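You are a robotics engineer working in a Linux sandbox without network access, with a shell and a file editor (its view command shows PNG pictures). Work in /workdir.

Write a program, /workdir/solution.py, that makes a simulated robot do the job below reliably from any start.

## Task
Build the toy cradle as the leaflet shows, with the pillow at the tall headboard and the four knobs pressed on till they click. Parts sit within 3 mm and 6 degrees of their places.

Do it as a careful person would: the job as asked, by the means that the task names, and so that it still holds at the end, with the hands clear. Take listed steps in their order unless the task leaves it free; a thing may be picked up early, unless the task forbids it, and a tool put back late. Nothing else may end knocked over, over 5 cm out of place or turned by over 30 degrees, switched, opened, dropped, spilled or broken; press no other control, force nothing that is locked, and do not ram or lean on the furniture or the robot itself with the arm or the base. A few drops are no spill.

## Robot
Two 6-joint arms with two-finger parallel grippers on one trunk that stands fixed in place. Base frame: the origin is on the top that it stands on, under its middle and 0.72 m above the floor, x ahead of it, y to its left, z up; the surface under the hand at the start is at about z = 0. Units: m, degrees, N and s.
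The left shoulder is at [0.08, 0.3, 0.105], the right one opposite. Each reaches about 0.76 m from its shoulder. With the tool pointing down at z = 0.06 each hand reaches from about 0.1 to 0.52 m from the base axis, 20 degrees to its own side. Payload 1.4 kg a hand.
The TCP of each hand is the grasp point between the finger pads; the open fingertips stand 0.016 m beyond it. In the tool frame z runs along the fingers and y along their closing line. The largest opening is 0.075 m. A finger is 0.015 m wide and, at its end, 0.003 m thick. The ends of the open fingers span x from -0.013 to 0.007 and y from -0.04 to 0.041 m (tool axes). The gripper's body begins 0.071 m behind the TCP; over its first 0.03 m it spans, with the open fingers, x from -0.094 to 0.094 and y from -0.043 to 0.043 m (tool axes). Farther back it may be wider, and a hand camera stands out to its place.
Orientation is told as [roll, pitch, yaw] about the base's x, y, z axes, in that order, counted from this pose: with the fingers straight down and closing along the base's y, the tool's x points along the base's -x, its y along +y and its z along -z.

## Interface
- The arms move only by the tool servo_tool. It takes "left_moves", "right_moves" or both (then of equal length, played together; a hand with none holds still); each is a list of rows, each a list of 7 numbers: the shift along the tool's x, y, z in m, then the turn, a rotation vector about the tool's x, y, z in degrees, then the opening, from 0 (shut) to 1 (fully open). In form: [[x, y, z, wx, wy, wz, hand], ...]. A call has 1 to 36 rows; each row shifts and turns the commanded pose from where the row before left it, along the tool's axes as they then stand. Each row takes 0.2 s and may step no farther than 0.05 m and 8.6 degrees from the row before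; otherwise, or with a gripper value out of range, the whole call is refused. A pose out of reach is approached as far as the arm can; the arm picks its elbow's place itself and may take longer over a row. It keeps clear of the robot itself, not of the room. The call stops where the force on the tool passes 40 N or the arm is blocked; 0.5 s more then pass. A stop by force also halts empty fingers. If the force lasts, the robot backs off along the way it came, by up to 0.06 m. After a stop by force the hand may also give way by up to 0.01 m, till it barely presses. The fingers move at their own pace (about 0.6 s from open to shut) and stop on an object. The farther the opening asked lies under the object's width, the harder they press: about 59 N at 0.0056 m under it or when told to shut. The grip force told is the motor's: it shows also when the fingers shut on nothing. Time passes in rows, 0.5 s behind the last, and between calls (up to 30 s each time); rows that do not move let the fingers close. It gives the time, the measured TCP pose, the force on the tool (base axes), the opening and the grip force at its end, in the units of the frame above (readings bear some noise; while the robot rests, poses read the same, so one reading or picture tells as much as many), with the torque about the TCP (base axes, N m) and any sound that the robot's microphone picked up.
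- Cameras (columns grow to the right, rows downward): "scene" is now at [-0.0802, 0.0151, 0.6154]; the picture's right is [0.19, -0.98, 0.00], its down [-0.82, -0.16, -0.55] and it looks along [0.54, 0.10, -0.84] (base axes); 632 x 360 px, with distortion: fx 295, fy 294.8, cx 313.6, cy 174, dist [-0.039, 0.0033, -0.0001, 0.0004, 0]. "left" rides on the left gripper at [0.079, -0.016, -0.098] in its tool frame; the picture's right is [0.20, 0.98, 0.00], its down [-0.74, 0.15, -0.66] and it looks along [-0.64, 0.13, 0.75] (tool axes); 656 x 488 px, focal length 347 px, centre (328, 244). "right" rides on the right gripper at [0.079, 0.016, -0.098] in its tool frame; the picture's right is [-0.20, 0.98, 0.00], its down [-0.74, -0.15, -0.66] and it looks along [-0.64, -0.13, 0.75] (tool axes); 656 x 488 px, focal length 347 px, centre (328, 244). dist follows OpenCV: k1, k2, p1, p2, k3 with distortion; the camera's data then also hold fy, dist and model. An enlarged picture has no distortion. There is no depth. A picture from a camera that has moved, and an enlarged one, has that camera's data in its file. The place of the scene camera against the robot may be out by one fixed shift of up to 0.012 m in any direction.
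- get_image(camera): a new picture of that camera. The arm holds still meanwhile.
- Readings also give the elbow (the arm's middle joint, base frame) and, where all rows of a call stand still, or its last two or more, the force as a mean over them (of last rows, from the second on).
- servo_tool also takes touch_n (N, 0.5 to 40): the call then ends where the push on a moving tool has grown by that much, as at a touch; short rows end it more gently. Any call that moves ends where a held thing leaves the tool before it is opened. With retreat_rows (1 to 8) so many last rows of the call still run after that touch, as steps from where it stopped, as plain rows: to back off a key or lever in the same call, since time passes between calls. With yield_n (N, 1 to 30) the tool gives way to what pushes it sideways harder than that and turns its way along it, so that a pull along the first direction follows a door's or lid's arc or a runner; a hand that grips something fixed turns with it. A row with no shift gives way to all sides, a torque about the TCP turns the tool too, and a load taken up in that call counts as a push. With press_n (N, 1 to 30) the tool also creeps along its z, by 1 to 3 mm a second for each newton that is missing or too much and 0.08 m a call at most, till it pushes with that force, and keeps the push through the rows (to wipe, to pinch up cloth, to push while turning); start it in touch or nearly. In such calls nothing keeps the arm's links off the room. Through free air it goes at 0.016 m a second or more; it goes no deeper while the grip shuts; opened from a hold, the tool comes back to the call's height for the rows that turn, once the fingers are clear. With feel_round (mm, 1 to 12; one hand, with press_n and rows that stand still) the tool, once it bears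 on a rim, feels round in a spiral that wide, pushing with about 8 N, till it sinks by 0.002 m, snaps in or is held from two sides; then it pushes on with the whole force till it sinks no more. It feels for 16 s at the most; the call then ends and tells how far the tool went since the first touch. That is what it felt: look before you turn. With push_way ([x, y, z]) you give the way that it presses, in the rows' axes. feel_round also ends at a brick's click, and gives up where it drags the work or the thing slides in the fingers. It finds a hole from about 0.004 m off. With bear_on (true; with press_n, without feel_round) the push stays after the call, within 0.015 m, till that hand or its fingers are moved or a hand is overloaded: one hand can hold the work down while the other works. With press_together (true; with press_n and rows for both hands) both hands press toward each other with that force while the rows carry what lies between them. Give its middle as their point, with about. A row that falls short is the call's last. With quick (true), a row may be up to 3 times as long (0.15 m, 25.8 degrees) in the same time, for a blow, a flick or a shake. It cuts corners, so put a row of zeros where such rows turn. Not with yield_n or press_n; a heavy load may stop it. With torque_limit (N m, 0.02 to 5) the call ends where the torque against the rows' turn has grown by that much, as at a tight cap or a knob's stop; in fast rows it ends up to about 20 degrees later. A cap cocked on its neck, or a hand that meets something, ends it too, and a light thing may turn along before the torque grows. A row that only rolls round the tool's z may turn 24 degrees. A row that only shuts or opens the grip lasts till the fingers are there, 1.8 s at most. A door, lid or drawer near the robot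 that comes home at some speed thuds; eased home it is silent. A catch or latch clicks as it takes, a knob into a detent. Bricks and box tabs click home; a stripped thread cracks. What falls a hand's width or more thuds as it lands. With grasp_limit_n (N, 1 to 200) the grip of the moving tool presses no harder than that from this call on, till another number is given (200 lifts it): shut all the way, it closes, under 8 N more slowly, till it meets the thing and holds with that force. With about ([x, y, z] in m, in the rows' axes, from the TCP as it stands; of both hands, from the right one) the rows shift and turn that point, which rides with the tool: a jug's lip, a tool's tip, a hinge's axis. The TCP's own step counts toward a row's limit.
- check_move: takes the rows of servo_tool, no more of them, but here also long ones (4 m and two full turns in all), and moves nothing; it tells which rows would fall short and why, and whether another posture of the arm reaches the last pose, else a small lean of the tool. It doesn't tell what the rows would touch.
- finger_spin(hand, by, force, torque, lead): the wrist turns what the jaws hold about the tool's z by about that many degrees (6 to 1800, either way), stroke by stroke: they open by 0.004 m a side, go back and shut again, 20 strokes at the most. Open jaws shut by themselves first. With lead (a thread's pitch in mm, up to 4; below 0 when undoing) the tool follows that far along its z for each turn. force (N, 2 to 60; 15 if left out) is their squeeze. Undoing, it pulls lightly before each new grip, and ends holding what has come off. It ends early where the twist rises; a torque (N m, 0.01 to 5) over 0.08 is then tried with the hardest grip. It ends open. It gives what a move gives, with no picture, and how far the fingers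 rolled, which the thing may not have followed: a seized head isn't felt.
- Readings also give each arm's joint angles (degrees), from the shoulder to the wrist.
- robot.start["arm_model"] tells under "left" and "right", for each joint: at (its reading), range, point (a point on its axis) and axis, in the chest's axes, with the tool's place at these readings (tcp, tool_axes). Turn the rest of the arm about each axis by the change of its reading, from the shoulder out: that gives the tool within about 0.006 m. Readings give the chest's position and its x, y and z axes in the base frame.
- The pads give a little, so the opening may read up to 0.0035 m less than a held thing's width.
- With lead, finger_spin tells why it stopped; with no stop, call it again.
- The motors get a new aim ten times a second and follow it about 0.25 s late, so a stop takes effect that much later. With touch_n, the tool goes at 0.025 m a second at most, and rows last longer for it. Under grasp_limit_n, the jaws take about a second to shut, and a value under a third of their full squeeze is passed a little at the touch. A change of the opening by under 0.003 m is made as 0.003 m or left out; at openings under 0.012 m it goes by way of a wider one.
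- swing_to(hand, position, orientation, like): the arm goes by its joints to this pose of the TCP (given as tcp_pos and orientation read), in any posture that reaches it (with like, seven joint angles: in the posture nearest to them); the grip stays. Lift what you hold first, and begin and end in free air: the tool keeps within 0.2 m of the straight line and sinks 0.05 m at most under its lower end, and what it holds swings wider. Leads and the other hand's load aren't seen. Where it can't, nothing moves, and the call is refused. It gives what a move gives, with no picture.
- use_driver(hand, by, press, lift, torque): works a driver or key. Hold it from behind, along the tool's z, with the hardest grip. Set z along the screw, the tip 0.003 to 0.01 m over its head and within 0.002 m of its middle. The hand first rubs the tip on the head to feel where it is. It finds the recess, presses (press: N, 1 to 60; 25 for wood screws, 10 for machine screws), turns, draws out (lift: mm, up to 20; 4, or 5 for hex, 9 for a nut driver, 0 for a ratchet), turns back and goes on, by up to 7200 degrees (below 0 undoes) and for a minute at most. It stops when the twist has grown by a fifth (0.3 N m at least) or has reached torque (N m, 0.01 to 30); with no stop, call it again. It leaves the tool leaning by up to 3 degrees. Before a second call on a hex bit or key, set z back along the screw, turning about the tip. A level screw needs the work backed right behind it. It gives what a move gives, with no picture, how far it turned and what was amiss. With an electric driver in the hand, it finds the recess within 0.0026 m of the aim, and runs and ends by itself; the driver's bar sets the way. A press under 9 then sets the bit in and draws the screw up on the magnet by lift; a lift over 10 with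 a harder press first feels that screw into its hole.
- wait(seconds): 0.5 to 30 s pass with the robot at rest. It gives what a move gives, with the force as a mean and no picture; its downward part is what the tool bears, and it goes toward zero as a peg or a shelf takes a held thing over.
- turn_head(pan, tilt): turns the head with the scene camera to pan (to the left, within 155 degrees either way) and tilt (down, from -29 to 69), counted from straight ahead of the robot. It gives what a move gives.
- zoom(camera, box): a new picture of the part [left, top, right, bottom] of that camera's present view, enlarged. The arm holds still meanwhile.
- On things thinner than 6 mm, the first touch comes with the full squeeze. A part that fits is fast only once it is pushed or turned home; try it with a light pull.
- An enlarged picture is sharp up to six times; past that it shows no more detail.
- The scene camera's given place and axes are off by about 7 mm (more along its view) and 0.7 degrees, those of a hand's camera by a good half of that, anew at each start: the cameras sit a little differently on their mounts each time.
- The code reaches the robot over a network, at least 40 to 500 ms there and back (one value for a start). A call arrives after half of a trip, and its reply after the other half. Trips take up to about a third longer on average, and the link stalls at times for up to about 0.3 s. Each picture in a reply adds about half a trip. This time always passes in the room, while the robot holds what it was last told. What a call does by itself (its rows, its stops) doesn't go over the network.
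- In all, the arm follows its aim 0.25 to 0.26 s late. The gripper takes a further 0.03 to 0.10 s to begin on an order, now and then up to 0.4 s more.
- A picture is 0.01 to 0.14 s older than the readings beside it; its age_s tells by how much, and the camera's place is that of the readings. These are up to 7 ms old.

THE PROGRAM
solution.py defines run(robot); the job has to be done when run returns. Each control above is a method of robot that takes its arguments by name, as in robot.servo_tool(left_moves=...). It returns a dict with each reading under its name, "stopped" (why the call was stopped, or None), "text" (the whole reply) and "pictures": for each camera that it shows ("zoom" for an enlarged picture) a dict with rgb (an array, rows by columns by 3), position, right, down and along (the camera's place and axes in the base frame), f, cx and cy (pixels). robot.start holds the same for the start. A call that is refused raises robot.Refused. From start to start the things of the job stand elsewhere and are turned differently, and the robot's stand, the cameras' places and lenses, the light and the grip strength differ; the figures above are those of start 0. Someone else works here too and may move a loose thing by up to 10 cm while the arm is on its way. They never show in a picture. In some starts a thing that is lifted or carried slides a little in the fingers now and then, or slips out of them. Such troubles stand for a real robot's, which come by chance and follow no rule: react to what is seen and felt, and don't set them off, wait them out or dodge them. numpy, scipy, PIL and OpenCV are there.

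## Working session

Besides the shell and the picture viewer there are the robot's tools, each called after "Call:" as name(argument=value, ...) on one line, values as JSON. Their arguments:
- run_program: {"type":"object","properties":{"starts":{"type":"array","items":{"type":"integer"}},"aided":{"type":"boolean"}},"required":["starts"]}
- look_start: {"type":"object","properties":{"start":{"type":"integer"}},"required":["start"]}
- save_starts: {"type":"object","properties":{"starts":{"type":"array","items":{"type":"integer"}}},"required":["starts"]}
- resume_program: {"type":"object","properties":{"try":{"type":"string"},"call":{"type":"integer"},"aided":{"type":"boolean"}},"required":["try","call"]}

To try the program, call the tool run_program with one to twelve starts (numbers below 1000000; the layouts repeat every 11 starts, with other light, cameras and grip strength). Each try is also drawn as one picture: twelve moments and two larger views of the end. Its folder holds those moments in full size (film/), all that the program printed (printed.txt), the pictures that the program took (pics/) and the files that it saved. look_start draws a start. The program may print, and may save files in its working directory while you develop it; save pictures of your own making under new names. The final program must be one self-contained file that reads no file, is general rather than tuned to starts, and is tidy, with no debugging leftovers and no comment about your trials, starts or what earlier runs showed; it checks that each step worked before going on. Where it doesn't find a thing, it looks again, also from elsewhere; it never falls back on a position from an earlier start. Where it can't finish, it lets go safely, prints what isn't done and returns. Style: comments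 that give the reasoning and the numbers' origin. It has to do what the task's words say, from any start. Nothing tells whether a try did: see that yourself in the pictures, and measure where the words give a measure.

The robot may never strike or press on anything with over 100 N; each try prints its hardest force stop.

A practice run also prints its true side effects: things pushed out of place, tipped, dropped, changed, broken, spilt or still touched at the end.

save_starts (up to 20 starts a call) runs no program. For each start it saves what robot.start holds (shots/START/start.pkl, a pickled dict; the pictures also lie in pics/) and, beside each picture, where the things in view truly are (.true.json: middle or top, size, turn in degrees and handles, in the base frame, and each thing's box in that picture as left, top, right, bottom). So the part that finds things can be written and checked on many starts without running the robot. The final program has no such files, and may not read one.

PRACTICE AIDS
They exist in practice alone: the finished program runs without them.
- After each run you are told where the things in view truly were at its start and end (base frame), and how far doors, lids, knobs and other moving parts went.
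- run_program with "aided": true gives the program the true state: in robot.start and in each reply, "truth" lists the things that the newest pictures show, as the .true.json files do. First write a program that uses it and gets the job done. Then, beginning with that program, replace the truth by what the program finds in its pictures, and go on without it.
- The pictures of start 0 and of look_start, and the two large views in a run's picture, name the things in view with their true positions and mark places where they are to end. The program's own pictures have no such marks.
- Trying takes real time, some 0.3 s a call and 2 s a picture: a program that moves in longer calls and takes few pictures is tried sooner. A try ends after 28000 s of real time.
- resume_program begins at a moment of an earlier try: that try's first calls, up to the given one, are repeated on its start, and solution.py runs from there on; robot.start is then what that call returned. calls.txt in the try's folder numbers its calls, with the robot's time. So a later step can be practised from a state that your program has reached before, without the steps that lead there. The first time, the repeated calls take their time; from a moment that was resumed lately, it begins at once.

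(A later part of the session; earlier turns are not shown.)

```bash
cd /workdir && cat src/e_arm.py src/f_world.py
```

```text
# ---------------------------------------------------------------- moving an arm

# How far each joint's command may stray before friction lets it follow, in degrees, and the joints'
# stiffness in N m a radian; both from the readings as small moves and presses are made.
STICTION = np.array([0.55, 1.1, 0.95, 0.8, 0.7, 0.75])
STIFFNESS = np.array([80, 80, 80, 10, 10, 10])
# With the elbow shaken against the other joints the fingertips stay nearly where they are.
SHAKE = STICTION * [1, 1, -1, 1, 1, 1]
FULL_OPENING, FINGERTIP = 75 * MM, 16 * MM
FIRM, GENTLE = 200, 8
PINCH = np.array([0, 0, 8 * MM])


class Setback(Exception):
    """Something didn't go as planned; looking and planning anew may mend it."""


class DeadEnd(Setback):
    """Even a thorough look has shown no way on."""


class Arm(Placed):
    """An arm's true tool pose is its readings, plus joint offsets and flex, plus a local remainder."""

    REMAINDER = spread(1.2, 0.25)
    # The readings are told to be 2 to 6 degrees off, most of it in the wrist. Flex is in degrees a metre.
    CALIBRATION = np.diag(np.array([0.6, 1.2, 1.5, 1.5, 1.5, 3, 2, 2, 3]) ** 2)

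    def __init__(self, robot, hand, belief):
        super().__init__(belief, None, np.eye(4), self.REMAINDER)
        self.robot, self.hand = robot, hand
        belief.set(hand, np.zeros(9), self.CALIBRATION)
        self.camera = Camera(robot, hand, belief, self, camera_mount(hand), spread([3.5, 3.5, 3.5], 0.3))
        self.joints = self.command = self.reading(robot.start)
        self.width = self.opening = robot.start[hand + "_width"]
        self.sag, self.clicks, self.ceiling = np.zeros(6), 0, 0.0

    def reading(self, reply):
        axes = Rotation.from_euler("xyz", reply[self.hand + "_orientation"], degrees=True).as_matrix() @ DOWN
        return inverse(self.hand, frame(axes, reply[self.hand + "_tcp_pos"]))

    def offsets(self, joints):
        """True less read angles; shoulder, elbow and wrist bend with the level length of what they carry."""
        known = self.belief.value[self.hand]
        slopes = (np.cumsum(joints[1:4]) - [0, BEND, 0]) * DEG
        levers = np.cumsum((np.array([UPPER_ARM, FOREARM, 0.15]) * np.sin(slopes))[::-1])[::-1]
        return known[:6] + np.r_[0, known[6:] * (levers - [0.4, 0.3, 0.05]), 0, 0]

    def pose_at(self, joints):
        return forward(self.hand, joints + self.offsets(joints)) @ self.local()

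    def pose(self):
        return self.pose_at(self.joints)

    def aim(self, pose):
        """The readings at which the tool truly has this pose."""
        true = inverse(self.hand, pose @ inv(self.local()))
        return true - self.offsets(true - self.offsets(true))

    def names(self):
        return [self, self.hand]

    def pivot(self):
        return np.zeros(3)

    def bodies(self):
        return gripper(self.pose(), self.width) + links(self.hand, self.joints)

    def note(self, reply, slack):
        """Takes in a reply. What was learnt of the remainder fades over 0.2 m or 60 degrees of travel."""
        joints = self.reading(reply)
        travel = twist(inv(forward(self.hand, self.joints)) @ forward(self.hand, joints))
        keep = math.exp(-norm(travel[:3]) / 0.2 - norm(travel[3:]) / (60 * DEG))
        self.belief.value[self] = untwist(keep * twist(self.local()))
        self.belief.loosen(self, np.diag((1 - keep ** 2) * self.REMAINDER ** 2 + slack ** 2), keep)
        self.joints, self.width = joints, reply[self.hand + "_width"]
        self.clicks += "snap" in reply["text"] or "click" in reply["text"]

    def rows(self, start, end):
        """Rows from one command to another, evenly in the joints, within 35 mm and 7 degrees each."""
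        count = 1
        while True:
            poses = [forward(self.hand, joints) for joints in np.linspace(start, end, count + 1)]
            steps = np.array([twist(inv(a) @ b) for a, b in zip(poses, poses[1:])]) / spread(1000, 1)
            excess = max(np.linalg.norm(steps[:, :3], axis=1).max() / 0.035, np.linalg.norm(steps[:, 3:], axis=1).max() / 7)
            if excess <= 1:
                return [step.tolist() + [min(1.0, self.opening / FULL_OPENING)] for step in steps]
            count = math.ceil(count * excess)

    def play(self, commands, slack=spread(0.7, 0.1), **options):
        """Commands these joint angles in turn. `slack` is how far gear play may leave the tool from its reading."""
        rows = [row for a, b in zip([self.command] + commands, commands) for row in self.rows(a, b)]
        for first in range(0, len(rows), 36):
            reply = self.robot.servo_tool(**{self.hand + "_moves": rows[first:first + 36]}, **options)
            self.note(reply, slack)
            if reply["stopped"]:
                # A stop sets the command to the reading.
                self.command = self.joints
                raise Setback(reply["stopped"])
        self.command = commands[-1]

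    def glide(self, path, pace=90.0):
        """Goes through these readings, each joint's command led by its friction so that the tool keeps to them.

        The joints trail unequally, the more the faster they turn; `pace` limits their degrees a row.
        """
        commands = []
        for start, end in zip([self.joints] + path, path):
            lead = STICTION * np.clip((end - start) / 0.3, -0.8, 0.8)
            commands += list(np.linspace(start, end, 2 + int(np.abs(end - start).max() / pace))[1:] + self.sag + lead)
        self.play(commands + commands[-1:])

    def shake(self, joints, sizes):
        """Rocks the command about these angles, two rows to a side; the joints end up in the middle of their friction."""
        centre = joints + self.sag
        self.play([centre + SHAKE * size * (-1) ** k for k, size in enumerate(sizes) for _ in range(2)] + [centre] * 2,
                  spread(0.25, 0.04))

    def settle(self, joints):
        """Comes to rest at these readings, to about half a millimetre once the sag here is known."""
        self.shake(joints, np.linspace(1.8, 0.5, 14))
        self.sag = self.sag + 0.65 * np.clip(joints - self.joints, -2, 2)

    def raised(self, joints, height):
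        """These readings with the shoulder alone turned to lift the pinch by about `height`."""
        lever = norm(apply(forward(self.hand, joints), PINCH)[:2] - arm_base(self.hand)[:2]) - SHOULDER_OUT
        return joints - [0, height / lever / DEG, 0, 0, 0, 0]

    def lower(self, height):
        """Sinks by the shoulder alone, so friction keeps the other joints just where they have settled.

        If something is in the way, the push ends at about 3 N.
        """
        goal, command = self.raised(self.joints, -height)[1], self.command.copy()
        command[1] = goal + self.sag[1] + 0.5 * STICTION[1]
        for _ in range(4):
            self.play(list(np.linspace(self.command, command, 4)[1:]), spread(0.1, 0.02))
            if goal - self.joints[1] < 0.06:
                break
            command[1] += min(goal - self.joints[1], 0.45)

    def wind_up(self, force):
        """How far the command must lead each joint for the pinch to exert this force and no other."""
        places = [apply(forward(self.hand, self.joints + 0.01 * axis), PINCH) for axis in np.eye(6)]
        levers = (np.array(places) - apply(forward(self.hand, self.joints), PINCH)) / (0.01 * DEG)
        return levers @ force / STIFFNESS / DEG

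    def relax(self):
        self.play([self.joints + self.sag] * 2)

    def open(self, opening):
        self.opening = opening
        self.play([self.command], spread(0.1, 0.02))

    def shut(self, force):
        """The gripper may start 0.5 s late, and a gentle grip closes slowly, so the rows wait for it."""
        self.opening = 0.0
        self.play([self.command] * (4 if force == FIRM else 12), spread(0.1, 0.02), grasp_limit_n=force)


# ---------------------------------------------------------------- finding things and keeping track of them

# Where the boards and spindles stand in the holder, and how many of each part the leaflet lists.
IN_HOLDER = [("headboard", 71.2, 0), ("footboard", 21.1, 0)] + [("spindle", x, y) for x in (-29, -75) for y in (-30, 30)]
ON_TABLE = ["mattress", "rail", "rail", "knob", "knob", "knob", "knob"]
# How a part lies once it has fallen over, with its middle above the origin. A knob rests at 81 to 95 degrees.
LYING = {kind: frame(ry(tilt), (-middle * MM, 0, height * MM)) for kind, tilt, middle, height in (
    ("headboard", 90, 40, 7), ("footboard", 90, 32, 7), ("spindle", 90, 33, 7.55), ("knob", 87, 12, 9.4))}
# The 60 turns of an icosahedron; no attitude is farther than 45 degrees from one of them.
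ANY_WAY_UP = Rotation.create_group("I").as_matrix()
# Doubts as (x, y, z in mm; about x, y, z in degrees).
IN_ITS_HOLE = spread(0.15, 0.15)
LET_GO = spread([0.6, 0.6, 2.5], [1.5, 1.5, 0.5])
ASKEW = spread([5, 5, 6], [8, 8, 5])
JUST_SPOTTED = spread([8, 8, 0.1], [0.05, 0.05, 5])
TUMBLED = spread([8, 8, 0.1], [0.05, 0.05, 15])
ROCKED = spread([0.5, 0.5, 0.5], [8, 8, 5])
LEANING = spread(12, 18)
NUDGED = spread([3, 3, 0], [0, 0, 2])
SHOVED = spread([15, 15, 0], [0, 0, 10])
SLID = spread([5, 0.3, 5], [1, 10, 1])
# How much of its outline and area must match before a thing counts as found. Many small pink things
# pass for a knob in part, and a leaflet is white against a pale wall.
PROOF = {"knob": 0.85, "leaflet": 0.5}
# The grid on the table in which things are sought.
PLAN_CELL = 0.003
PLAN = np.stack(np.mgrid[-0.02:0.76:PLAN_CELL, -0.75:0.75:PLAN_CELL], -1)


class World:
    """The robot's cameras and arms, and the things they have seen."""

    def __init__(self, robot):
        self.robot, self.belief, self.sought = robot, Belief(), []
        self.arms = [Arm(robot, hand, self.belief) for hand in SIDE]
        self.told = np.eye(4)
        # Its place is told to be off by 7 mm, more along its view, and a fixed 12 mm at most, and by 0.7 degrees.
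        self.scene = Camera(robot, "scene", self.belief, None, self.told, spread([9, 9, 14], 0.6))

    def turn_head(self, pan, tilt):
        """The camera's error turns along with it."""
        self.robot.turn_head(pan=pan, tilt=tilt)
        picture = self.robot.get_image(camera="scene")["pictures"]["scene"]
        axes = Rotation.from_matrix(np.array([picture["right"], picture["down"], picture["along"]]).T).as_matrix()
        told, self.told = self.told, frame(axes, picture["position"])
        self.belief.value[self.scene] = self.told @ inv(told) @ self.scene.local()
        self.scene.loosen(spread(2, 0.2))

    @property
    def things(self):
        return [thing for thing in self.sought if thing.known()]

    def of_kind(self, kind):
        return [thing for thing in self.things if thing.kind == kind]

    def family(self, thing):
        """A thing and the parts that have their proper places on it."""
        return [thing] + [other for other in self.sought if other.parent is thing and (other.seat or thing.kind == "holder")]

    def bodies(self, but=()):
        return [MAST] + [thing.body() for thing in self.things if thing not in but] + [
            body for arm in self.arms if arm not in but for body in arm.bodies()]

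    def occluders(self, camera, but=()):
        """All that may hide something from a camera, which its own housing doesn't."""
        arm = camera.parent
        if not arm:
            return self.bodies(but)
        palm = Body(SHAPES["palm"][:1], arm.pose())
        return self.bodies([arm, *but]) + [palm] + ([] if arm in but else arm.bodies()[:2])

    def measure(self, shot, camera, thing, extra=None):
        """Fits a thing and what sits on it, or an arm's fingers, allowing for the `extra` doubt."""
        kept = self.belief.covariance.copy()
        if extra is not None:
            thing.loosen(extra)
        prior = self.belief.doubt(lambda: inv(camera.pose()) @ thing.pose(), camera.names() + thing.names())
        self.belief.covariance, shot.pose = kept, camera.pose()
        group = [thing] if thing in self.arms else self.family(thing)
        bodies = thing.bodies()[:2] if thing in self.arms else [member.body() for member in group]
        return Fit(shot, bodies, self.occluders(camera, group), thing.pose(), prior)

    def accept(self, fit, camera, thing, extra=None):
        if extra is not None:
            thing.loosen(extra)
        self.belief.observe(lambda: inv(camera.pose()) @ thing.pose(), camera.names() + thing.names(), fit)

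    def see(self, shot, camera, thing, extras=()):
        """Looks for a thing where it is expected, then with each of the wider doubts in turn.

        Returns how well it matches, 0 if it isn't there, or None if too little of it shows to tell.
        """
        best, chosen = self.measure(shot, camera, thing), None
        if len(best.marks) < 20:
            return None
        for extra in extras:
            if best.score() < 0.8 or best.surprise > 4:
                fit = self.measure(shot, camera, thing, extra)
                if fit.beats(best):
                    best, chosen = fit, extra
        if best.score() < 0.5 or best.fill() < 0.6:
            return 0.0
        self.accept(best, camera, thing, chosen)
        return best.score()

    def close_up(self, camera, *things):
        points = np.vstack([member.body().corners() for thing in things for member in self.family(thing)])
        return camera.close_up(points, 0.02)

    def plan_view(self, shot, colour, height, but=()):
        """A colour's map as seen from above, at some height, without what known things hide."""
        pixels, depth = shot.project(np.dstack([PLAN, np.full(PLAN.shape[:2], height)]))
        image = shot.map(colour).copy()
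        for body in self.bodies(but):
            for solid in body.solids:
                corners, ahead = shot.project(apply(body.pose, solid.corners))
                if ahead.min() > 0.05:
                    cv2.fillConvexPoly(image, cv2.convexHull(corners.clip(-9999, 9999).round().astype(np.int32)), 0)
        return lookup(image, pixels) * shot.shows(pixels) * (depth > 0.02)

    def guesses(self, shot, bodies, tops=(), flatten=1, yaws=range(0, 360, 6), weight=1):
        """The level moves that take these bodies to where their colours stand out most, by their scores."""
        patches = {}
        for body in bodies:
            for solid in body.solids:
                if not solid.vague and not solid.detail():
                    patches.setdefault(solid.colour, []).append(apply(body.pose, solid.corners) * flatten)
        views = {colour: weight * self.plan_view(shot, colour, np.mean([np.ptp(c[:, 2]) * 0.7 + c[:, 2].min() for c in patch]), tops)
                 for colour, patch in patches.items()}
        table = self.plan_view(shot, TABLE, 0)
        half = 6 + int(np.linalg.norm(np.vstack(sum(patches.values(), []))[:, :2], axis=1).max() / PLAN_CELL)
        best, best_yaw = np.full(table.shape, -1.0), np.zeros(table.shape)
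        for yaw in yaws:
            masks = {colour: np.zeros((2 * half + 1,) * 2, np.uint8) for colour in patches}
            for colour, patch in patches.items():
                for corners in patch:
                    cells = ((corners @ rz(yaw).T)[:, 1::-1] / PLAN_CELL + half) * 16
                    cv2.fillConvexPoly(masks[colour], cv2.convexHull(cells.astype(np.int32)), 1, shift=4)
            whole = np.maximum.reduce(list(masks.values()))
            ring = cv2.dilate(whole, np.ones((9, 9))) - cv2.dilate(whole, np.ones((3, 3)))
            score = 0.3 * cv2.filter2D(table, -1, ring / ring.sum(dtype=np.float32))
            for colour, mask in masks.items():
                score += cv2.filter2D(views[colour], -1, (mask / mask.sum() - ring / ring.sum()).astype(np.float32)) / len(masks)
            best_yaw[score > best] = yaw
            best = np.maximum(best, score)
        found = {}
        while len(found) < 6 and best.max() > 0.25:
            cell = np.unravel_index(best.argmax(), best.shape)
            found[best[cell]] = frame(rz(best_yaw[cell]), (*PLAN[cell], 0))
            cv2.circle(best, (int(cell[1]), int(cell[0])), max(7, half // 3), -1, -1)
        return found

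    def add(self, kind, parent=None, local=np.eye(4), sigma=JUST_SPOTTED):
        self.sought.append(Thing(self.belief, kind, parent, local, sigma))
        return self.sought[-1]

    def plausible(self, fit, thing):
        """Enough of a thing must show, and it can't lie within the table or a known thing, but for pegs in their holes."""
        points = skin([Body([solid for solid in body.solids if not solid.detail()], body.pose) for body in fit.moved()])
        if len(fit.marks) < 20 or points[:, 2].min() < -4 * MM or fit.exposed(points) < (0.35 if thing.strayed else 0.15):
            return False
        return all(clearance(points, [other.body()], 0) >= (-3 if other.kind == thing.kind or other is thing.parent else -8) * MM
                   for other in self.things if other is not thing)

    def confirm(self, camera, thing, places, shot=None):
        """Tries a thing at guessed places, each a (parent, poses near each other, doubts) with an enlarged picture of its own.

        Later doubts must do better. A lost part could lie in many ways, so only a very good match ends the search for it.
        """
        proof, matches = PROOF.get(thing.kind, 0.65), []
        corners = apply(inv(thing.pose()), np.vstack([member.body().corners() for member in self.family(thing)]))
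        for parent, poses, doubts in places:
            points = np.vstack([apply(parent.pose() @ pose if parent else pose, corners) for pose in poses])
            picture = shot or camera.close_up(points, 0.02)
            for (rank, doubt), pose in itertools.product(enumerate(doubts), poses):
                thing.put(parent, pose, doubt)
                fit = self.measure(picture, camera, thing)
                score = (fit.support if fit.support < proof else min(fit.support, fit.fill())) - 0.08 * rank
                if score >= proof and self.plausible(fit, thing):
                    # A turned part has the same outline leaning toward the camera as away; the likelier lean decides.
                    matches.append((score - 0.02 * fit.surprise, fit, parent, pose, doubt))
            if any(match[0] > 0.82 or not thing.strayed for match in matches):
                break
        _, fit, parent, pose, doubt = max(matches, key=lambda match: match[0], default=(0, None, None, np.eye(4), JUST_SPOTTED))
        thing.found = bool(matches)
        thing.put(parent, pose, doubt)
        if thing.found:
            self.accept(fit, camera, thing)
        return thing.found

    def seek(self, camera, overview, thing):
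        """Finds a thing anew, with all that sits on it."""
        overview.pose = camera.pose()
        if thing.strayed:
            return self.confirm(camera, thing, self.hideouts(overview, thing))
        bodies = [member.body().moved(inv(thing.pose())) for member in self.family(thing)]
        if thing.kind == "leaflet":
            # A leaflet faces the robot, and only its lower part has the table to both sides.
            poses = self.guesses(overview, bodies, (), [0.7, 1, 0], range(-42, 43, 6)).values()
            return self.confirm(camera, thing, [(None, [pose], [JUST_SPOTTED + SHOVED]) for pose in poses], overview)
        # From afar the two ends of a thing look much alike.
        turns = (0, 180) if len(bodies) > 1 or thing.kind == "mattress" else (0,)
        return self.confirm(camera, thing, [(None, [pose @ frame(rz(turn)) for turn in turns], [JUST_SPOTTED])
                                            for pose in self.guesses(overview, bodies).values()])

    def hideouts(self, overview, thing):
        """The places where a lost part may be, the likeliest first.

        It may be back where it was, or lie upright or on its side on the table or on a flat thing. Near
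        where it was lost it may also lean on something, any way up.
        """
        for parent, local in thing.haunts:
            if parent is None or parent.found:
                yield parent, [local], [LET_GO, ASKEW]
        near = np.exp(-((PLAN - thing.lost_at[:2, 3]) ** 2).sum(2) / 0.15 ** 2).astype(np.float32)
        rests = ([LYING[thing.kind]] if thing.kind in LYING else []) + ([np.eye(4)] if thing.kind in ON_TABLE else [])
        tops, spots = [top for top in self.things if top.kind in ("holder", "floor", "mattress")], {}
        for top in [None] + tops:
            lift = shift(z=apply(top.pose(), top.solids[0].corners)[:, 2].max() if top else 0)
            guesses = self.guesses(overview, [Body(thing.solids, lift @ rests[0])], tops if top else (), weight=1 + near)
            for score, pose in guesses.items():
                # Only on the table does the blue around a part add to its score.
                if not top or top.solids[0].gap((inv(top.pose()) @ pose @ lift)[None, :3, 3]) < 5 * MM:
                    spots[score + 0.3 * bool(top)] = pose @ lift
        turns = [frame(rz(turn)) for turn in range(0, 360, 45 if thing.kind == "knob" else 180)]
        for score in sorted(spots, reverse=True)[:6]:
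            yield None, [spots[score] @ turn @ rest for rest in rests for turn in turns], [
                TUMBLED + ROCKED * (thing.kind == "knob"), TUMBLED + ASKEW]
        corners = Body(thing.solids, np.eye(4)).corners()
        unlike = [other for other in self.things if other.colour() != thing.colour()]
        for height in (0.045, 0.02, 0.08):
            patches = cv2.GaussianBlur(near * self.plan_view(overview, thing.colour(), height, unlike), (0, 0),
                                       norm(np.ptp(corners, axis=0)) / 6 / PLAN_CELL)
            if patches.max() > 0.1:
                middle = [*PLAN.reshape(-1, 2)[patches.argmax()], height]
                yield None, [frame(axes, middle) @ shift(*-(corners.min(0) + corners.max(0)) / 2) for axes in ANY_WAY_UP], [LEANING]
```

```bash
cd /workdir && cat src/g_plan.py
```

```text
# ---------------------------------------------------------------- planning

class Grip:
    """A way to hold a part: the tool's pose in the part's frame, and the openings before and after closing."""

    def __init__(self, hold, width, cost, opening, force):
        self.hold, self.width, self.cost, self.opening, self.force = hold, width, cost, opening, force
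        self.parting = opening if force == FIRM else width + 4 * MM

    def from_above(self):
        return self.hold[2, 2] < -0.7

    def holds(self, width):
        """Whether an opening means that the part is between the fingers; pads give 3.5 mm, foam by a third."""
        return (self.width - 4.5 * MM if self.force == FIRM else 0.3 * self.width) < width < self.width + 2 * MM


def grips(point, yaws, width, cost=0.0, room=18, force=FIRM):
    """Grips with the fingertips at `point`. The wedge-shaped fingers stand upright at a tilt of 20 degrees."""
    return [Grip(tool(np.array(point) * MM, yaw, tilt) @ shift(z=-FINGERTIP), width * MM, cost + ((tilt - 18) / 22) ** 2,
                 (width + room) * MM, force)
            for yaw in yaws for tilt in range(-20, 41, 10)]


def steep_grips(point, yaws, width, room=18):
    """Grips for a part on its side, 3 mm past its axis.

    The hand clears the table at tilts from -35 to 40 degrees, so those near 55 and -50 here can also stand it up.
    """
    return [Grip(tool(np.array(point) * MM, yaw, tilt) @ shift(z=3 * MM - FINGERTIP), width * MM, 5, (width + room) * MM, FIRM)
            for yaw in yaws for tilt in (-80, -70, -60, -50, 55, 60, 70, 90, 110)]


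PEG_GRIPS = [grip for y in (-45, 45) for grip in grips((0, y, 73), range(0, 360, 45), 6.6, 4)
             + steep_grips((0, y, 76), (0, 180), 6.6, 10)]
GRIPS = {
    "headboard": grips((0, 0, 63), (90, 270), 7) + PEG_GRIPS,
    "footboard": grips((0, 0, 33), (90, 270), 7) + PEG_GRIPS,
    "spindle": grips((0, 0, 29), (0,), 15) + steep_grips((0, 0, 36), (0,), 15),
    # With the pillow far from the hand's camera, it is hard to see where the mattress ends.
    "mattress": [grip for x in (-10, -5, 0, 5, 10) for yaw, cost in ((0, 1.2), (180, 0))
                 for grip in grips((x, 0, 7), (yaw,), 58, cost + abs(x) / 50, 16, GENTLE)]
    + grips((53, 0, 20.5), (90, 270), 34, 3, force=GENTLE) + grips((53, 0, 20.5), (0, 180), 46, 3, force=GENTLE),
    "rail": [grip for x in (-40, 0, 40) for grip in grips((x, 0, 3.5), (0, 180), 16, abs(x) / 30)],
    # In a corner, a knob on its side may have to be taken by its ends first.
    "knob": grips((0, 0, 9.5), (0,), 20) + steep_grips((0, 0, 15), (0,), 20)
    + [Grip(inv(LYING["knob"]) @ grip.hold, grip.width, grip.cost, grip.opening, FIRM) for grip in grips((0, 0, 4), (90, 270), 24, 6)],
}
STROKES = [grip for x in (-15, 0) for grip in grips((x, 0, 16), range(0, 360, 45), 0, -x / 30, room=10)]
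# The turns about its z that leave a part as it was, and how far it slides over pegs or into holes.
SPINS = {"headboard": (0, 180), "footboard": (0, 180), "spindle": range(0, 360, 15), "mattress": (0,), "rail": (0, 180),
         "knob": range(0, 360, 15)}
TURNED = ("spindle", "knob")
ENTRY = {"headboard": 11 * MM, "footboard": 11 * MM, "spindle": 11 * MM, "mattress": 0.0, "rail": 19 * MM, "knob": 9 * MM}
# The other toy's parts are not modelled; they are all lower than this.
CLUTTER = 0.05


def ranked(options):
    """Those of some (cost, ...) options that are possible, the cheapest first."""
    return sorted((option for option in options if option[0] < math.inf), key=lambda option: option[0])


def strain(arm, pose):
    """A cost for joints near their ends, a wrist far from straight and a long reach, where the arm settles poorly.

    The pose must allow a lift of 15 mm.
    """
    offsets = arm.belief.value[arm.hand][:6]
    joints = inverse(arm.hand, pose) - offsets
    margin = leeway(joints)
    if margin > 2:
        margin = min(margin, leeway(inverse(arm.hand, shift(z=15 * MM) @ pose) - offsets))
    if margin <= 2:
        return math.inf
    reach = norm(pose[:2, 3] - arm_base(arm.hand)[:2])
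    return (max(0, 22 - margin) / 12) ** 2 + ((joints[4] - 90) / 35) ** 2 + (joints[5] / 80) ** 2 + (max(0, reach - 0.38) / 0.2) ** 2


def stooping(pose, opening):
    """A cost for a hand whose body comes low over the clutter; infinite if it meets the table."""
    low = [body.corners()[:, 2].min() for body in gripper(pose, opening)]
    return math.inf if min(low) < 0.5 * MM or low[2] < 0.012 else (max(0, CLUTTER - low[2]) / 0.02) ** 2


def nearness(gap, least, ample):
    """A cost for a gap: none if it is ample, infinite under the least."""
    return math.inf if gap < least else 3 * (max(0, ample - gap) / (ample - least)) ** 2


def column(arm, pose, rise):
    """Readings from a pose straight up; where the arm can't go straight, the shoulder swings it up."""
    path, height = [arm.aim(pose)], 0.0
    while height < rise - 1e-6:
        stride = min(6 * MM + height / 3, 20 * MM, rise - height)
        joints = arm.aim(shift(z=stride) @ arm.pose_at(path[-1]))
        path.append(joints if leeway(joints) > 1 else arm.raised(path[-1], stride))
        height += stride
    return path


def stance(arm, bearing, radius, height, tilt):
    """Readings with the hand at a bearing from its shoulder, counted outward."""
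    yaw = SIDE[arm.hand] * bearing
    return arm.aim(tool(arm_base(arm.hand) * [1, 1, 0] + rz(yaw) @ [radius, 0, height], yaw, tilt))


class Station:
    """One end of a move: the poses that a part may have there, each with a cost, among the other things."""

    def __init__(self, planner, thing, pose, placing):
        self.planner, self.thing, self.pose, self.placing, self.known = planner, thing, pose, placing, {}
        # The fingers can't follow the mattress all the way down between the spindles.
        drops = range(0, 32, 4) if placing and thing.kind == "mattress" else (0,)
        self.poses = [(drop / 20, shift(z=drop * MM) @ pose @ frame(rz(spin))) for spin in SPINS[thing.kind] for drop in drops]
        self.obstacles = planner.obstacles(thing)
        near = planner.part_points(but=[thing])
        near = near[np.linalg.norm(near[:, :2] - pose[:2, 3], axis=1) < 0.16]
        own = Body(SHAPES[thing.kind], pose).corners()[:, 2]
        self.rise = max(near[:, 2].max(initial=CLUTTER), own.max()) + 0.025 - own.min()

    def options(self, arm, grip):
        """The costs that are quick to reckon. Stood up with the camera above it, a part would hide its own foot."""
        poses = [pose @ grip.hold for _, pose in self.poses]
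        return sorted((cost + strain(arm, pose) + self.planner.wariness(arm, pose) + 9 * (self.placing and pose[2, 0] > 0.7), k)
                      for k, ((cost, _), pose) in enumerate(zip(self.poses, poses)))

    def bound(self, arm, grip):
        return self.options(arm, grip)[0][0]

    def crowding(self, arm, grip, pose):
        """Costs for stooping, and for coming near anything on the way down to a pose."""
        part, opening = Body(SHAPES[self.thing.kind], inv(grip.hold)), grip.parting if self.placing else grip.opening
        hand = gripper(np.eye(4), opening)
        yield stooping(pose, opening)
        path = column(arm, pose, self.rise)
        poses = [arm.pose_at(joints) for joints in path]
        yield nearness(self.obstacles.gap(hand, poses, 6 * MM), MM, 6 * MM)
        # The robot refuses poses that come within about 8 mm of its own foot, upper arm or mast.
        yield nearness(min(Obstacles(links(arm.hand, path[k])[:2] + [MAST]).gap(hand, [poses[k]], 0.02) for k in (0, -1)), 0.01, 0.02)
        if not self.placing:
            yield nearness(Obstacles([part.moved(pose)]).gap(hand, poses, 4 * MM), MM, 4 * MM)
        free = [above for above in poses if above[2, 3] > pose[2, 3] + ENTRY[self.thing.kind] + 6 * MM]
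        yield nearness(self.obstacles.gap([part], free, 5 * MM), MM, 5 * MM)

    def best(self, arm, grip):
        """The least cost of this arm and grip here, and the part's pose that has it."""
        if (arm, grip) not in self.known:
            best = (math.inf, None)
            for cost, k in self.options(arm, grip):
                pose = self.poses[k][1]
                # These are slow to reckon, so they are added only while the pose may still be the best.
                costs = self.crowding(arm, grip, pose @ grip.hold)
                while cost < best[0]:
                    more = next(costs, None)
                    best, cost = ((cost, pose), cost) if more is None else (best, cost + more)
            self.known[arm, grip] = best
        return self.known[arm, grip]

    def ways(self, grips):
        """Every arm with every one of these grips that can be used here, as (cost, arm, grip), the best first."""
        return ranked((grip.cost + self.best(arm, grip)[0], arm, grip) for arm in self.planner.arms for grip in grips)


class Move:
    """A part's way from one station to another in one hand; its cost is infinite if there is none."""

    def __init__(self, source, target):
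        self.source, self.target, self.cost = source, target, math.inf
        ways = [(grip.cost, arm, grip) for arm in source.planner.arms for grip in GRIPS[source.thing.kind]]
        bounds = [cost + source.bound(arm, grip) + target.bound(arm, grip) for cost, arm, grip in ways]
        for k in np.argsort(bounds):
            cost, arm, grip = ways[k]
            if bounds[k] < self.cost and cost + source.best(arm, grip)[0] < self.cost:
                cost += source.best(arm, grip)[0] + target.best(arm, grip)[0]
                if cost < self.cost:
                    self.cost, self.arm, self.grip = cost, arm, grip


class Planner(World):
    def __init__(self, robot):
        super().__init__(robot)
        self.tried = []

    def wariness(self, arm, pose):
        """A cost for poses like those already tried for the seat at hand, so that other ways get their turn."""
        changes = [twist(inv(pose) @ before) for other, before in self.tried if other is arm]
        return sum(0.8 * math.exp(-(norm(change[:3]) / 0.03) ** 2 - (norm(change[3:]) / (20 * DEG)) ** 2) for change in changes)

    def part_points(self, but):
        return skin([thing.body() for thing in self.things if thing.kind != "leaflet" and thing not in but])

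    def obstacles(self, thing):
        """All but the thing and the arms, of which only the feet count, as the other arm makes way."""
        return Obstacles(self.bodies([thing, *self.arms]) + [links(arm.hand, arm.joints)[0] for arm in self.arms])

    def in_hand(self, arm):
        return next((thing for thing in self.things if thing.parent is arm), None)

    def route(self, arm, goal):
        """The shortest of some paths, lifted or drawn in at either end, that keeps 20 mm clear if any does."""
        start, thing = arm.joints, self.in_hand(arm)
        load = gripper(np.eye(4), max(arm.width, arm.opening)) + ([Body(SHAPES[thing.kind], thing.local())] if thing else [])
        obstacles, corners = self.obstacles(thing), np.vstack([body.corners() for body in load])

        def gap(path):
            poses = [arm.pose_at(joints) for a, b in zip(path, path[1:])
                     for joints in np.linspace(a, b, 2 + int(np.abs(b - a).max() / 3))]
            return obstacles.gap(load, poses, min(0.02, min(apply(pose, corners)[:, 2].min() for pose in poses) - CLUTTER))

        def ways_out(joints):
            lifted = arm.raised(joints, 0.05)
            drawn_in = [stance(arm, -joints[0], radius, 0.24, 25) * [1, 1, 1, 1, 1, 0] + joints * [0, 0, 0, 0, 0, 1]
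                        for radius in (0.28, 0.2)]
            return [[], [lifted]] + [[via] for via in drawn_in] + [[lifted, via] for via in drawn_in]

        paths = [[start] + out + into[::-1] + [goal] for out in ways_out(start) for into in ways_out(goal)]
        paths.sort(key=lambda path: np.abs(np.diff(path, axis=0)).max(1).sum())
        wanted, best = min(gap([start, start]), gap([goal, goal])) - MM, (-math.inf, None)
        for path in paths:
            best = max(best, (gap(path), path), key=lambda option: option[0])
            if best[0] >= wanted:
                break
        if best[0] < min(wanted, 5 * MM):
            raise Setback("no clear way for the arm")
        return best[1][1:]

    def stroking(self, thing, pose, way):
        """The best (cost, arm, grip) for a stroke along `way` over the mattress, with room to sink 4 mm into it."""
        obstacles, hand = self.obstacles(thing), gripper(np.eye(4), STROKES[0].opening)
        sweep = [shift(*side * way / 2 + [0, 0, height * MM]) @ pose for side in (-1, 1) for height in range(-4, 100, 8)]
        best = (math.inf, None, None)
        for cost, arm, grip in ranked((grip.cost + strain(arm, pose @ grip.hold) + self.wariness(arm, pose @ grip.hold), arm, grip)
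                                      for arm in self.arms for grip in STROKES):
            if cost < best[0]:
                cost += 2 * nearness(obstacles.gap(hand, [at @ grip.hold for at in sweep], 0.01), 2 * MM, 0.01)
                best = min(best, (cost, arm, grip), key=lambda option: option[0])
        return best

    def free_spots(self, kind, rest, overview):
        """The level moves that leave a part at rest with 12 mm of bare table around it."""
        overview.pose = self.scene.pose()
        blue = (self.plan_view(overview, TABLE, 0) > 0.3).astype(np.uint8)
        room = cv2.distanceTransform(cv2.morphologyEx(blue, cv2.MORPH_CLOSE, np.ones((3, 3))), cv2.DIST_L2, 3) * PLAN_CELL
        outline = skin([Body(SHAPES[kind], rest)])[::5]
        for (x, y), yaw in itertools.product(PLAN[45:190:7, 90:410:7].reshape(-1, 2), range(0, 360, 30)):
            spot = frame(rz(yaw), (x, y, 0))
            cells = ((apply(spot, outline)[:, :2] - PLAN[0, 0]) / PLAN_CELL).astype(int)
            if room[cells[:, 0], cells[:, 1]].min() > 0.012:
                yield spot

    def stopover(self, thing, ways, targets, overview):
        """The best (cost, arm, grip, pose) for putting a part on the table in one of these ways.

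        If there are targets, the cost of taking it on to one of them counts too.
        """
        kind, spots = thing.kind, []
        legs = [ways] + ([ranked(way for target in targets for way in target.ways(GRIPS[kind]))] if targets else [])
        # A board or spindle may stand on its pegs, but will easily topple.
        upright = (0, np.eye(4)) if kind in ON_TABLE else (12, shift(z=ENTRY[kind]))
        for risk, rest in [upright] + ([(0, LYING[kind])] if kind in LYING else []):
            turns = [rest @ frame(rz(spin)) for spin in (0, 180) if spin in SPINS[kind]]
            holds = [ranked((cost + stooping(turn @ grip.hold, grip.opening), arm, turn @ grip.hold)
                            for cost, arm, grip in leg for turn in turns)[:10] for leg in legs]
            spots += [(risk + sum(min(cost + strain(arm, spot @ hold) for cost, arm, hold in leg) for leg in holds), risk, spot @ rest)
                      for spot in (self.free_spots(kind, rest, overview) if all(holds) else [])]
        best = (math.inf, None, None, None)
        for bound, risk, pose in ranked(spots)[:60:3]:
            if bound < best[0] - 0.5:
                landing, leaving = Station(self, thing, pose, True), Station(self, thing, pose, False)
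                more = risk + min((Move(leaving, target).cost for target in targets), default=0)
                for cost, arm, grip in ways:
                    if more + cost + landing.bound(arm, grip) < best[0]:
                        best = min(best, (more + cost + landing.best(arm, grip)[0], arm, grip, pose), key=lambda way: way[0])
        return best
```

```bash
cd /workdir && sed -n 1,330p src/h_job.py
```

```text
# ---------------------------------------------------------------- the job

class Seat:
    def __init__(self, kind, x, y, z):
        self.kind, self.pose = kind, shift(x * MM, y * MM, z * MM)


# The leaflet's steps 2 to 6: each part's place on the cradle's floor, in mm.
STEPS = [[Seat("headboard", 84, 0, 36)], [Seat("footboard", -84, 0, 36)],
         [Seat("spindle", x, y, 36) for x in (-28, 28) for y in (-45, 45)],
         [Seat("mattress", 0, 0, 36)],
         [Seat("rail", 0, y, 102) for y in (-45, 45)],
         [Seat("knob", x, y, 112) for x in (-84, 84) for y in (-45, 45)]]
# Doubts about a part just gripped (tool axes), and about one just let fall.
GRIPPED = spread([0.7, 0.15, 0.7], [0.3, 1, 0.5])
LET_FALL = spread([4, 3, 0.1], [0.1, 0.1, 3])
HOVER = 7 * MM
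# Let fall between the spindles, the mattress lands this much toward its pillow.
LANDS = 1.2 * MM
# A part sits when it is within this share of what the task allows; the rest is for the error of looking.
SITS = 0.75
# Among the parts the joints turn by at most this many degrees a row, which is about 20 mm a second.
CREEP = 1.0


def key_points(kind):
    """The points of a part that have to meet their places."""
    return np.array({"headboard": [[0, -45, -11], [0, 45, -11]], "footboard": [[0, -45, -11], [0, 45, -11]],
                     "spindle": [[0, 0, -11]], "mattress": [[-40, 0, 0], [40, 0, 0]],
                     "rail": [[-84, 0, 0], [84, 0, 0]], "knob": [[0, 0, 0]]}[kind]) * MM


def differs(thing, before, now, mm, degrees):
    """Whether two poses of a thing lie farther apart than this; a turned part may spin as it likes."""
    change = twist(inv(before) @ now)
    return norm(change[:3]) > mm * MM or norm(change[3:] * [1, 1, thing.kind not in TURNED]) > degrees * DEG


def as_held(thing):
    return Grip(inv(thing.local()), thing.grip.width, 0, thing.grip.opening, thing.grip.force)


def lose(thing):
    """Gives up what was known of a thing's place, so that it is sought anew."""
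    thing.found, thing.strayed, thing.seat, thing.solids = False, thing.kind in GRIPS, None, SHAPES[thing.kind]
    thing.lost_at = thing.pose()
    thing.put(None, thing.lost_at, JUST_SPOTTED)
    return Setback("the " + thing.kind + " isn't where it was")


class Builder(Planner):
    def __init__(self, robot):
        super().__init__(robot)
        # Counts for the seat at hand: setbacks with the present grip, tries that missed the seat, strokes on the mattress.
        self.fumbles = self.misses = self.strokes = 0
        self.floor = self.add("floor")
        self.add("leaflet")
        self.add("leaflet")
        holder = self.add("holder")
        for kind, x, y in IN_HOLDER:
            self.add(kind, holder, shift(x * MM, y * MM, 16 * MM), IN_ITS_HOLE)
        for kind in ON_TABLE:
            self.add(kind)

    # ---- getting about and looking

    def travel(self, arm, goal):
        arm.glide(self.route(arm, goal))

    def park(self, *arms):
        """Out to the side, where an arm neither hides the table nor is in the other's way; with a load, over the table."""
        for arm in arms:
            goal = stance(arm, 65, 0.26, 0.15, 20) if self.in_hand(arm) else stance(arm, 100, 0.38, 0.2, 20)
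            if np.abs(goal - arm.joints).max() > 10:
                self.travel(arm, goal)

    def other(self, arm):
        return self.arms[arm is self.arms[0]]

    def look(self, cameras, things):
        """Updates (thing, wider doubts) pairs from some cameras, the nearest first; gives each one's best match.

        Once a thing has matched well, a poorer view is no reason to doubt its place.
        """
        matches = [None] * len(things)
        for camera in cameras:
            shot = camera.whole() if camera.parent else self.close_up(camera, *[thing for thing, _ in things])
            for k, (thing, doubts) in enumerate(things):
                match = self.see(shot, camera, thing, doubts if (matches[k] or 0) < 0.85 else ())
                matches[k] = matches[k] if match is None else max(match, matches[k] or 0)
        return matches

    def overview(self, camera):
        """A whole picture. The known things in it show how far the camera is off, so that none is taken for a new one."""
        shot = camera.whole()
        for known in self.things:
            if known.parent is None and known.kind != "leaflet":
                self.see(shot, camera, known)
        return shot

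    def find(self, things):
        """Looks for these things from the head, then also from each hand at several bearings."""
        for arm, bearing in [(None, 0)] + [(arm, bearing) for bearing in (65, 15, -40) for arm in self.arms[::-1]]:
            self.park(*[other for other in self.arms if other is not arm])
            if arm:
                self.travel(arm, stance(arm, bearing, 0.19, 0.16, 0))
            for camera in [self.scene] + ([arm.camera] if arm else []):
                overview = self.overview(camera)
                things = [thing for thing in things if not self.seek(camera, overview, thing) and thing.kind != "leaflet"]
                if not things:
                    return

    def inspect(self, thing):
        """Seeks a part afresh from the nearer hand and then measures it from the head, as one view tells its distance poorly."""
        arm = min(self.arms, key=lambda arm: norm(thing.pose()[:3, 3] - arm_base(arm.hand)))
        way = (thing.pose()[:3, 3] - arm_base(arm.hand))[:2]
        bearing, radius = np.clip(SIDE[arm.hand] * heading(way), -130, 130), np.clip(norm(way) - 0.05, 0.2, 0.38)
        self.park(self.other(arm))
        self.travel(arm, stance(arm, bearing, radius, 0.2, 20))
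        lose(thing)
        if self.seek(arm.camera, self.overview(arm.camera), thing):
            self.park(arm)
            self.look([self.scene], [(thing, (ROCKED, ASKEW))])

    def survey(self):
        self.turn_head(0, 55)
        for arm in self.arms:
            # The fingers in its own picture tell how the camera sits on the hand.
            self.see(arm.camera.whole(), arm.camera, arm)
            arm.glide(column(arm, arm.pose(), 0.05)[1:] + [stance(arm, 0, 0.28, 0.24, 25)])
        self.find([thing for thing in self.sought if not thing.found])

    # ---- fine positioning

    def home_in(self, arm, goal, points, height, tolerance, look):
        """Settles and looks till the shoulder alone would bring some points of the tool down to their goal.

        `goal` gives the tool's pose from what is known at the time. Returns the height left to sink.
        Each settling scatters anew, by over a millimetre at long reach, so the tolerance widens with each try.
        """
        for tolerance in np.minimum(tolerance + 0.12 * MM * np.arange(12), tolerance + 0.8 * MM):
            arm.settle(arm.raised(arm.aim(goal()), height))
            look()
            wanted, left = apply(goal(), points), 0.0
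            for _ in range(3):
                miss = apply(arm.pose_at(arm.raised(arm.joints, -left)), points) - wanted
                left += miss[:, 2].mean()
            if np.linalg.norm(miss[:, :2], axis=1).max() < tolerance:
                break
        return left

    def descend(self, arm, pose, height):
        """Centres on the column over a pose, then goes down it to some height above the pose."""
        above = shift(z=height) @ pose
        rise = arm.pose()[2, 3] - above[2, 3]
        if rise > 0:
            path = column(arm, pose, rise + height)
            arm.settle(path[-1])
            arm.glide([joints for joints in path[-2::-1] if arm.pose_at(joints)[2, 3] > above[2, 3] + 3 * MM]
                      + [arm.raised(arm.aim(pose), height) if height < 2 * HOVER else arm.aim(above)], CREEP)

    def ascend(self, arm):
        """Goes straight up to where the hand came down from."""
        rise = arm.ceiling - arm.pose()[2, 3]
        if rise > 3 * MM:
            arm.glide(column(arm, arm.pose(), rise)[1:], CREEP)
        arm.ceiling = 0.0

    def approach(self, arm, pose, rise, landmark):
        """Goes to some height over a pose, and sees whether the thing there has stayed in its place meanwhile.

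        The hand's camera alone couldn't tell a thing that someone has moved from an error of the arm in this
        posture. So the head's camera looks first; if the hand's then disagrees, the arm is to blame.
        """
        self.park(self.other(arm))
        self.travel(arm, column(arm, pose, rise)[-1])
        arm.ceiling = pose[2, 3] + rise
        self.tried.append((arm, pose))
        if landmark and self.look([self.scene], [(landmark, (NUDGED, SHOVED))])[0]:
            fit = self.measure(arm.camera.whole(), arm.camera, landmark)
            if fit.score() < 0.8 or fit.surprise > 3:
                self.belief.loosen(arm.hand, arm.CALIBRATION / 2)

    # ---- taking a part

    def seize(self, source, arm, grip):
        thing = source.thing
        planned, base = thing.pose(), thing.parent or thing
        hold = inv(planned) @ source.best(arm, grip)[1] @ grip.hold
        doubts = (NUDGED, SHOVED, ROCKED, ASKEW) if base.strayed or base.lies() else (NUDGED, SHOVED)

        def goal():
            return thing.pose() @ hold

        def look(misses=(0, None)):
            seen = self.look([arm.camera], [(base, doubts)])[0]
            if seen in misses:
                raise lose(base)
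            if differs(thing, planned, thing.pose(), 12, 8):
                raise Setback("the " + thing.kind + " has moved")
            return seen

        tips = np.array([[0, side * grip.opening / 4, FINGERTIP] for side in (-1, 1)])
        clear = thing.body().corners()[:, 2].max() + 8 * MM - apply(goal(), tips)[:, 2].min()
        arm.opening = grip.opening
        self.approach(arm, planned @ hold, source.rise, base)
        # From high up a part may lie at the picture's edge, and further down behind a finger.
        seen = look(misses=())
        if not seen:
            self.descend(arm, goal(), (source.rise + clear) / 2)
            seen = look(misses=(0,))
        self.descend(arm, goal(), clear)
        arm.settle(arm.joints)
        look(misses=(0,) if seen else (0, None))
        self.descend(arm, goal(), HOVER)
        arm.lower(self.home_in(arm, goal, tips, HOVER, 0.9 * MM, look))
        base.loosen(NUDGED * (base is not thing))
        self.grasp(arm, thing, grip, hold)

    def pick(self, source, arm, grip):
        self.seize(source, arm, grip)
        self.ascend(arm)
        self.check_hold(arm, source.thing)

    def grasp(self, arm, thing, grip, hold):
        """Shuts the fingers. They centre and square the part; along the pads it stays where it was."""
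        off = twist(shift(*-PINCH) @ inv(arm.pose()) @ thing.pose() @ hold @ shift(*PINCH)) * [1, 0, 1, 0, 1, 0]
        arm.shut(grip.force)
        if not grip.holds(arm.width):
            arm.open(grip.opening)
            thing.loosen(NUDGED)
            raise Setback("the fingers didn't close on the " + thing.kind)
        thing.put(arm, shift(*PINCH) @ untwist(off) @ shift(*-PINCH) @ inv(hold), GRIPPED)
        thing.grip, self.fumbles, self.misses, self.strokes = grip, 0, 0, 0
        if grip.force == GENTLE:
            # The whole foam shrinks along the closing line, toward the fingers.
            scale, pinch = 1 - np.abs(hold[:3, 1]) * (1 - arm.width / grip.width), apply(hold, PINCH)
            thing.solids = [Solid((pinch + (solid.corners - pinch) * scale) / MM, solid.colour) for solid in thing.solids]

    def check_hold(self, arm, thing):
        if not thing.grip.holds(arm.width):
            raise lose(thing)
        if not self.look([arm.camera, self.scene], [(thing, (SLID, 2.5 * SLID, 4 * SLID))])[0]:
            raise Setback("the " + thing.kind + " isn't seen in the hand")

    # ---- putting a part down

    def carry(self, arm, thing, pose, landmark=None):
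        """Takes the held part over a pose; gives the turn or height at which it is best put there."""
        target = Station(self, thing, pose, True)
        cost, chosen = target.best(arm, as_held(thing))
        if cost == math.inf:
            raise Setback("the " + thing.kind + " can't be placed as it is held")
        self.approach(arm, chosen @ inv(thing.local()), target.rise - (chosen[2, 3] - pose[2, 3]), landmark)
        return inv(pose) @ chosen

    def release(self, arm, thing, parent, local, doubt):
        arm.open(thing.grip.parting)
        thing.solids = SHAPES[thing.kind]
        thing.put(parent, local, doubt)
        self.ascend(arm)

    def set_down(self, arm, thing, spot):
        """Puts the held part on the table."""
        pose = spot @ frame(self.carry(arm, thing, spot)[:3, :3])

        def goal():
            return pose @ inv(thing.local())

        def look():
            self.look([arm.camera], [(thing, (SLID, 2.5 * SLID))])

        look()
        self.descend(arm, goal(), 2 * HOVER)
        points = apply(thing.local(), key_points(thing.kind))
        arm.lower(self.home_in(arm, goal, points, 1.5 * HOVER, 2 * MM, look) + MM)
        thing.haunts.append((None, pose))
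        self.release(arm, thing, None, pose, NUDGED)
        if not self.look([arm.camera, self.scene], [(thing, (SHOVED,))])[0]:
            raise lose(thing)

    def put_aside(self, thing, targets=()):
        """Frees the hand of a part, if possible where it can be taken on to one of the targets."""
        self.park(*self.arms)
        ways, overview = [(0, thing.parent, as_held(thing))], self.scene.whole()
        spot = self.stopover(thing, ways, targets, overview)[3]
        spot = self.stopover(thing, ways, (), overview)[3] if spot is None else spot
        if spot is None:
            raise Setback("the " + thing.kind + " can't be put down")
        self.set_down(thing.parent, thing, spot)

    def fit_in(self, arm, thing, seat):
        """Brings the held part into its seat on the floor, lets go and sees whether it sits."""
        floor, kind, planned, held = self.floor, thing.kind, self.floor.pose(), thing.local()
        turn = self.carry(arm, thing, planned @ seat.pose, floor)
        place = shift(x=-LANDS * (kind == "mattress")) @ seat.pose @ turn

        def goal(height=ENTRY[kind]):
            # After a miss, the aim moves out along a spiral that covers 2 mm around in ten tries.
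            aside = rz(137.5 * self.misses) @ [0.7 * MM * math.sqrt(self.misses % 10), 0, 0]
            return floor.pose() @ shift(*aside[:2], height) @ place @ inv(thing.local())

        def height():
            return (inv(floor.pose() @ place) @ thing.pose())[2, 3]

        def look():
            if not thing.grip.holds(arm.width):
                raise lose(thing)
            floor_seen, part_seen = self.look([arm.camera, self.scene], [(floor, (NUDGED, SHOVED)), (thing, (SLID, 2.5 * SLID))])
            if not floor_seen:
                raise lose(floor)
            if differs(floor, planned, floor.pose(), 12, 6):
                raise Setback("the cradle has moved")
            # The way down was only checked for the part as it was held then.
            if part_seen == 0 or differs(thing, held, thing.local(), 5, 4):
                raise Setback("the " + kind + " has slid in the fingers")

        look()
        points = apply(thing.local(), key_points(kind))
        thing.haunts = [haunt for haunt in thing.haunts if haunt[0] is not floor] + [(floor, seat.pose)]
        if kind == "mattress":
            arm.settle(column(arm, goal(), height())[-1])
            look()
            self.descend(arm, goal(), HOVER)
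            arm.lower(self.home_in(arm, goal, points, HOVER, 0.8 * MM, look))
            self.release(arm, thing, floor, seat.pose, LET_FALL)
        else:
            self.descend(arm, goal(), 1.5 * HOVER)
            for _ in range(4):
                clicks = arm.clicks
```

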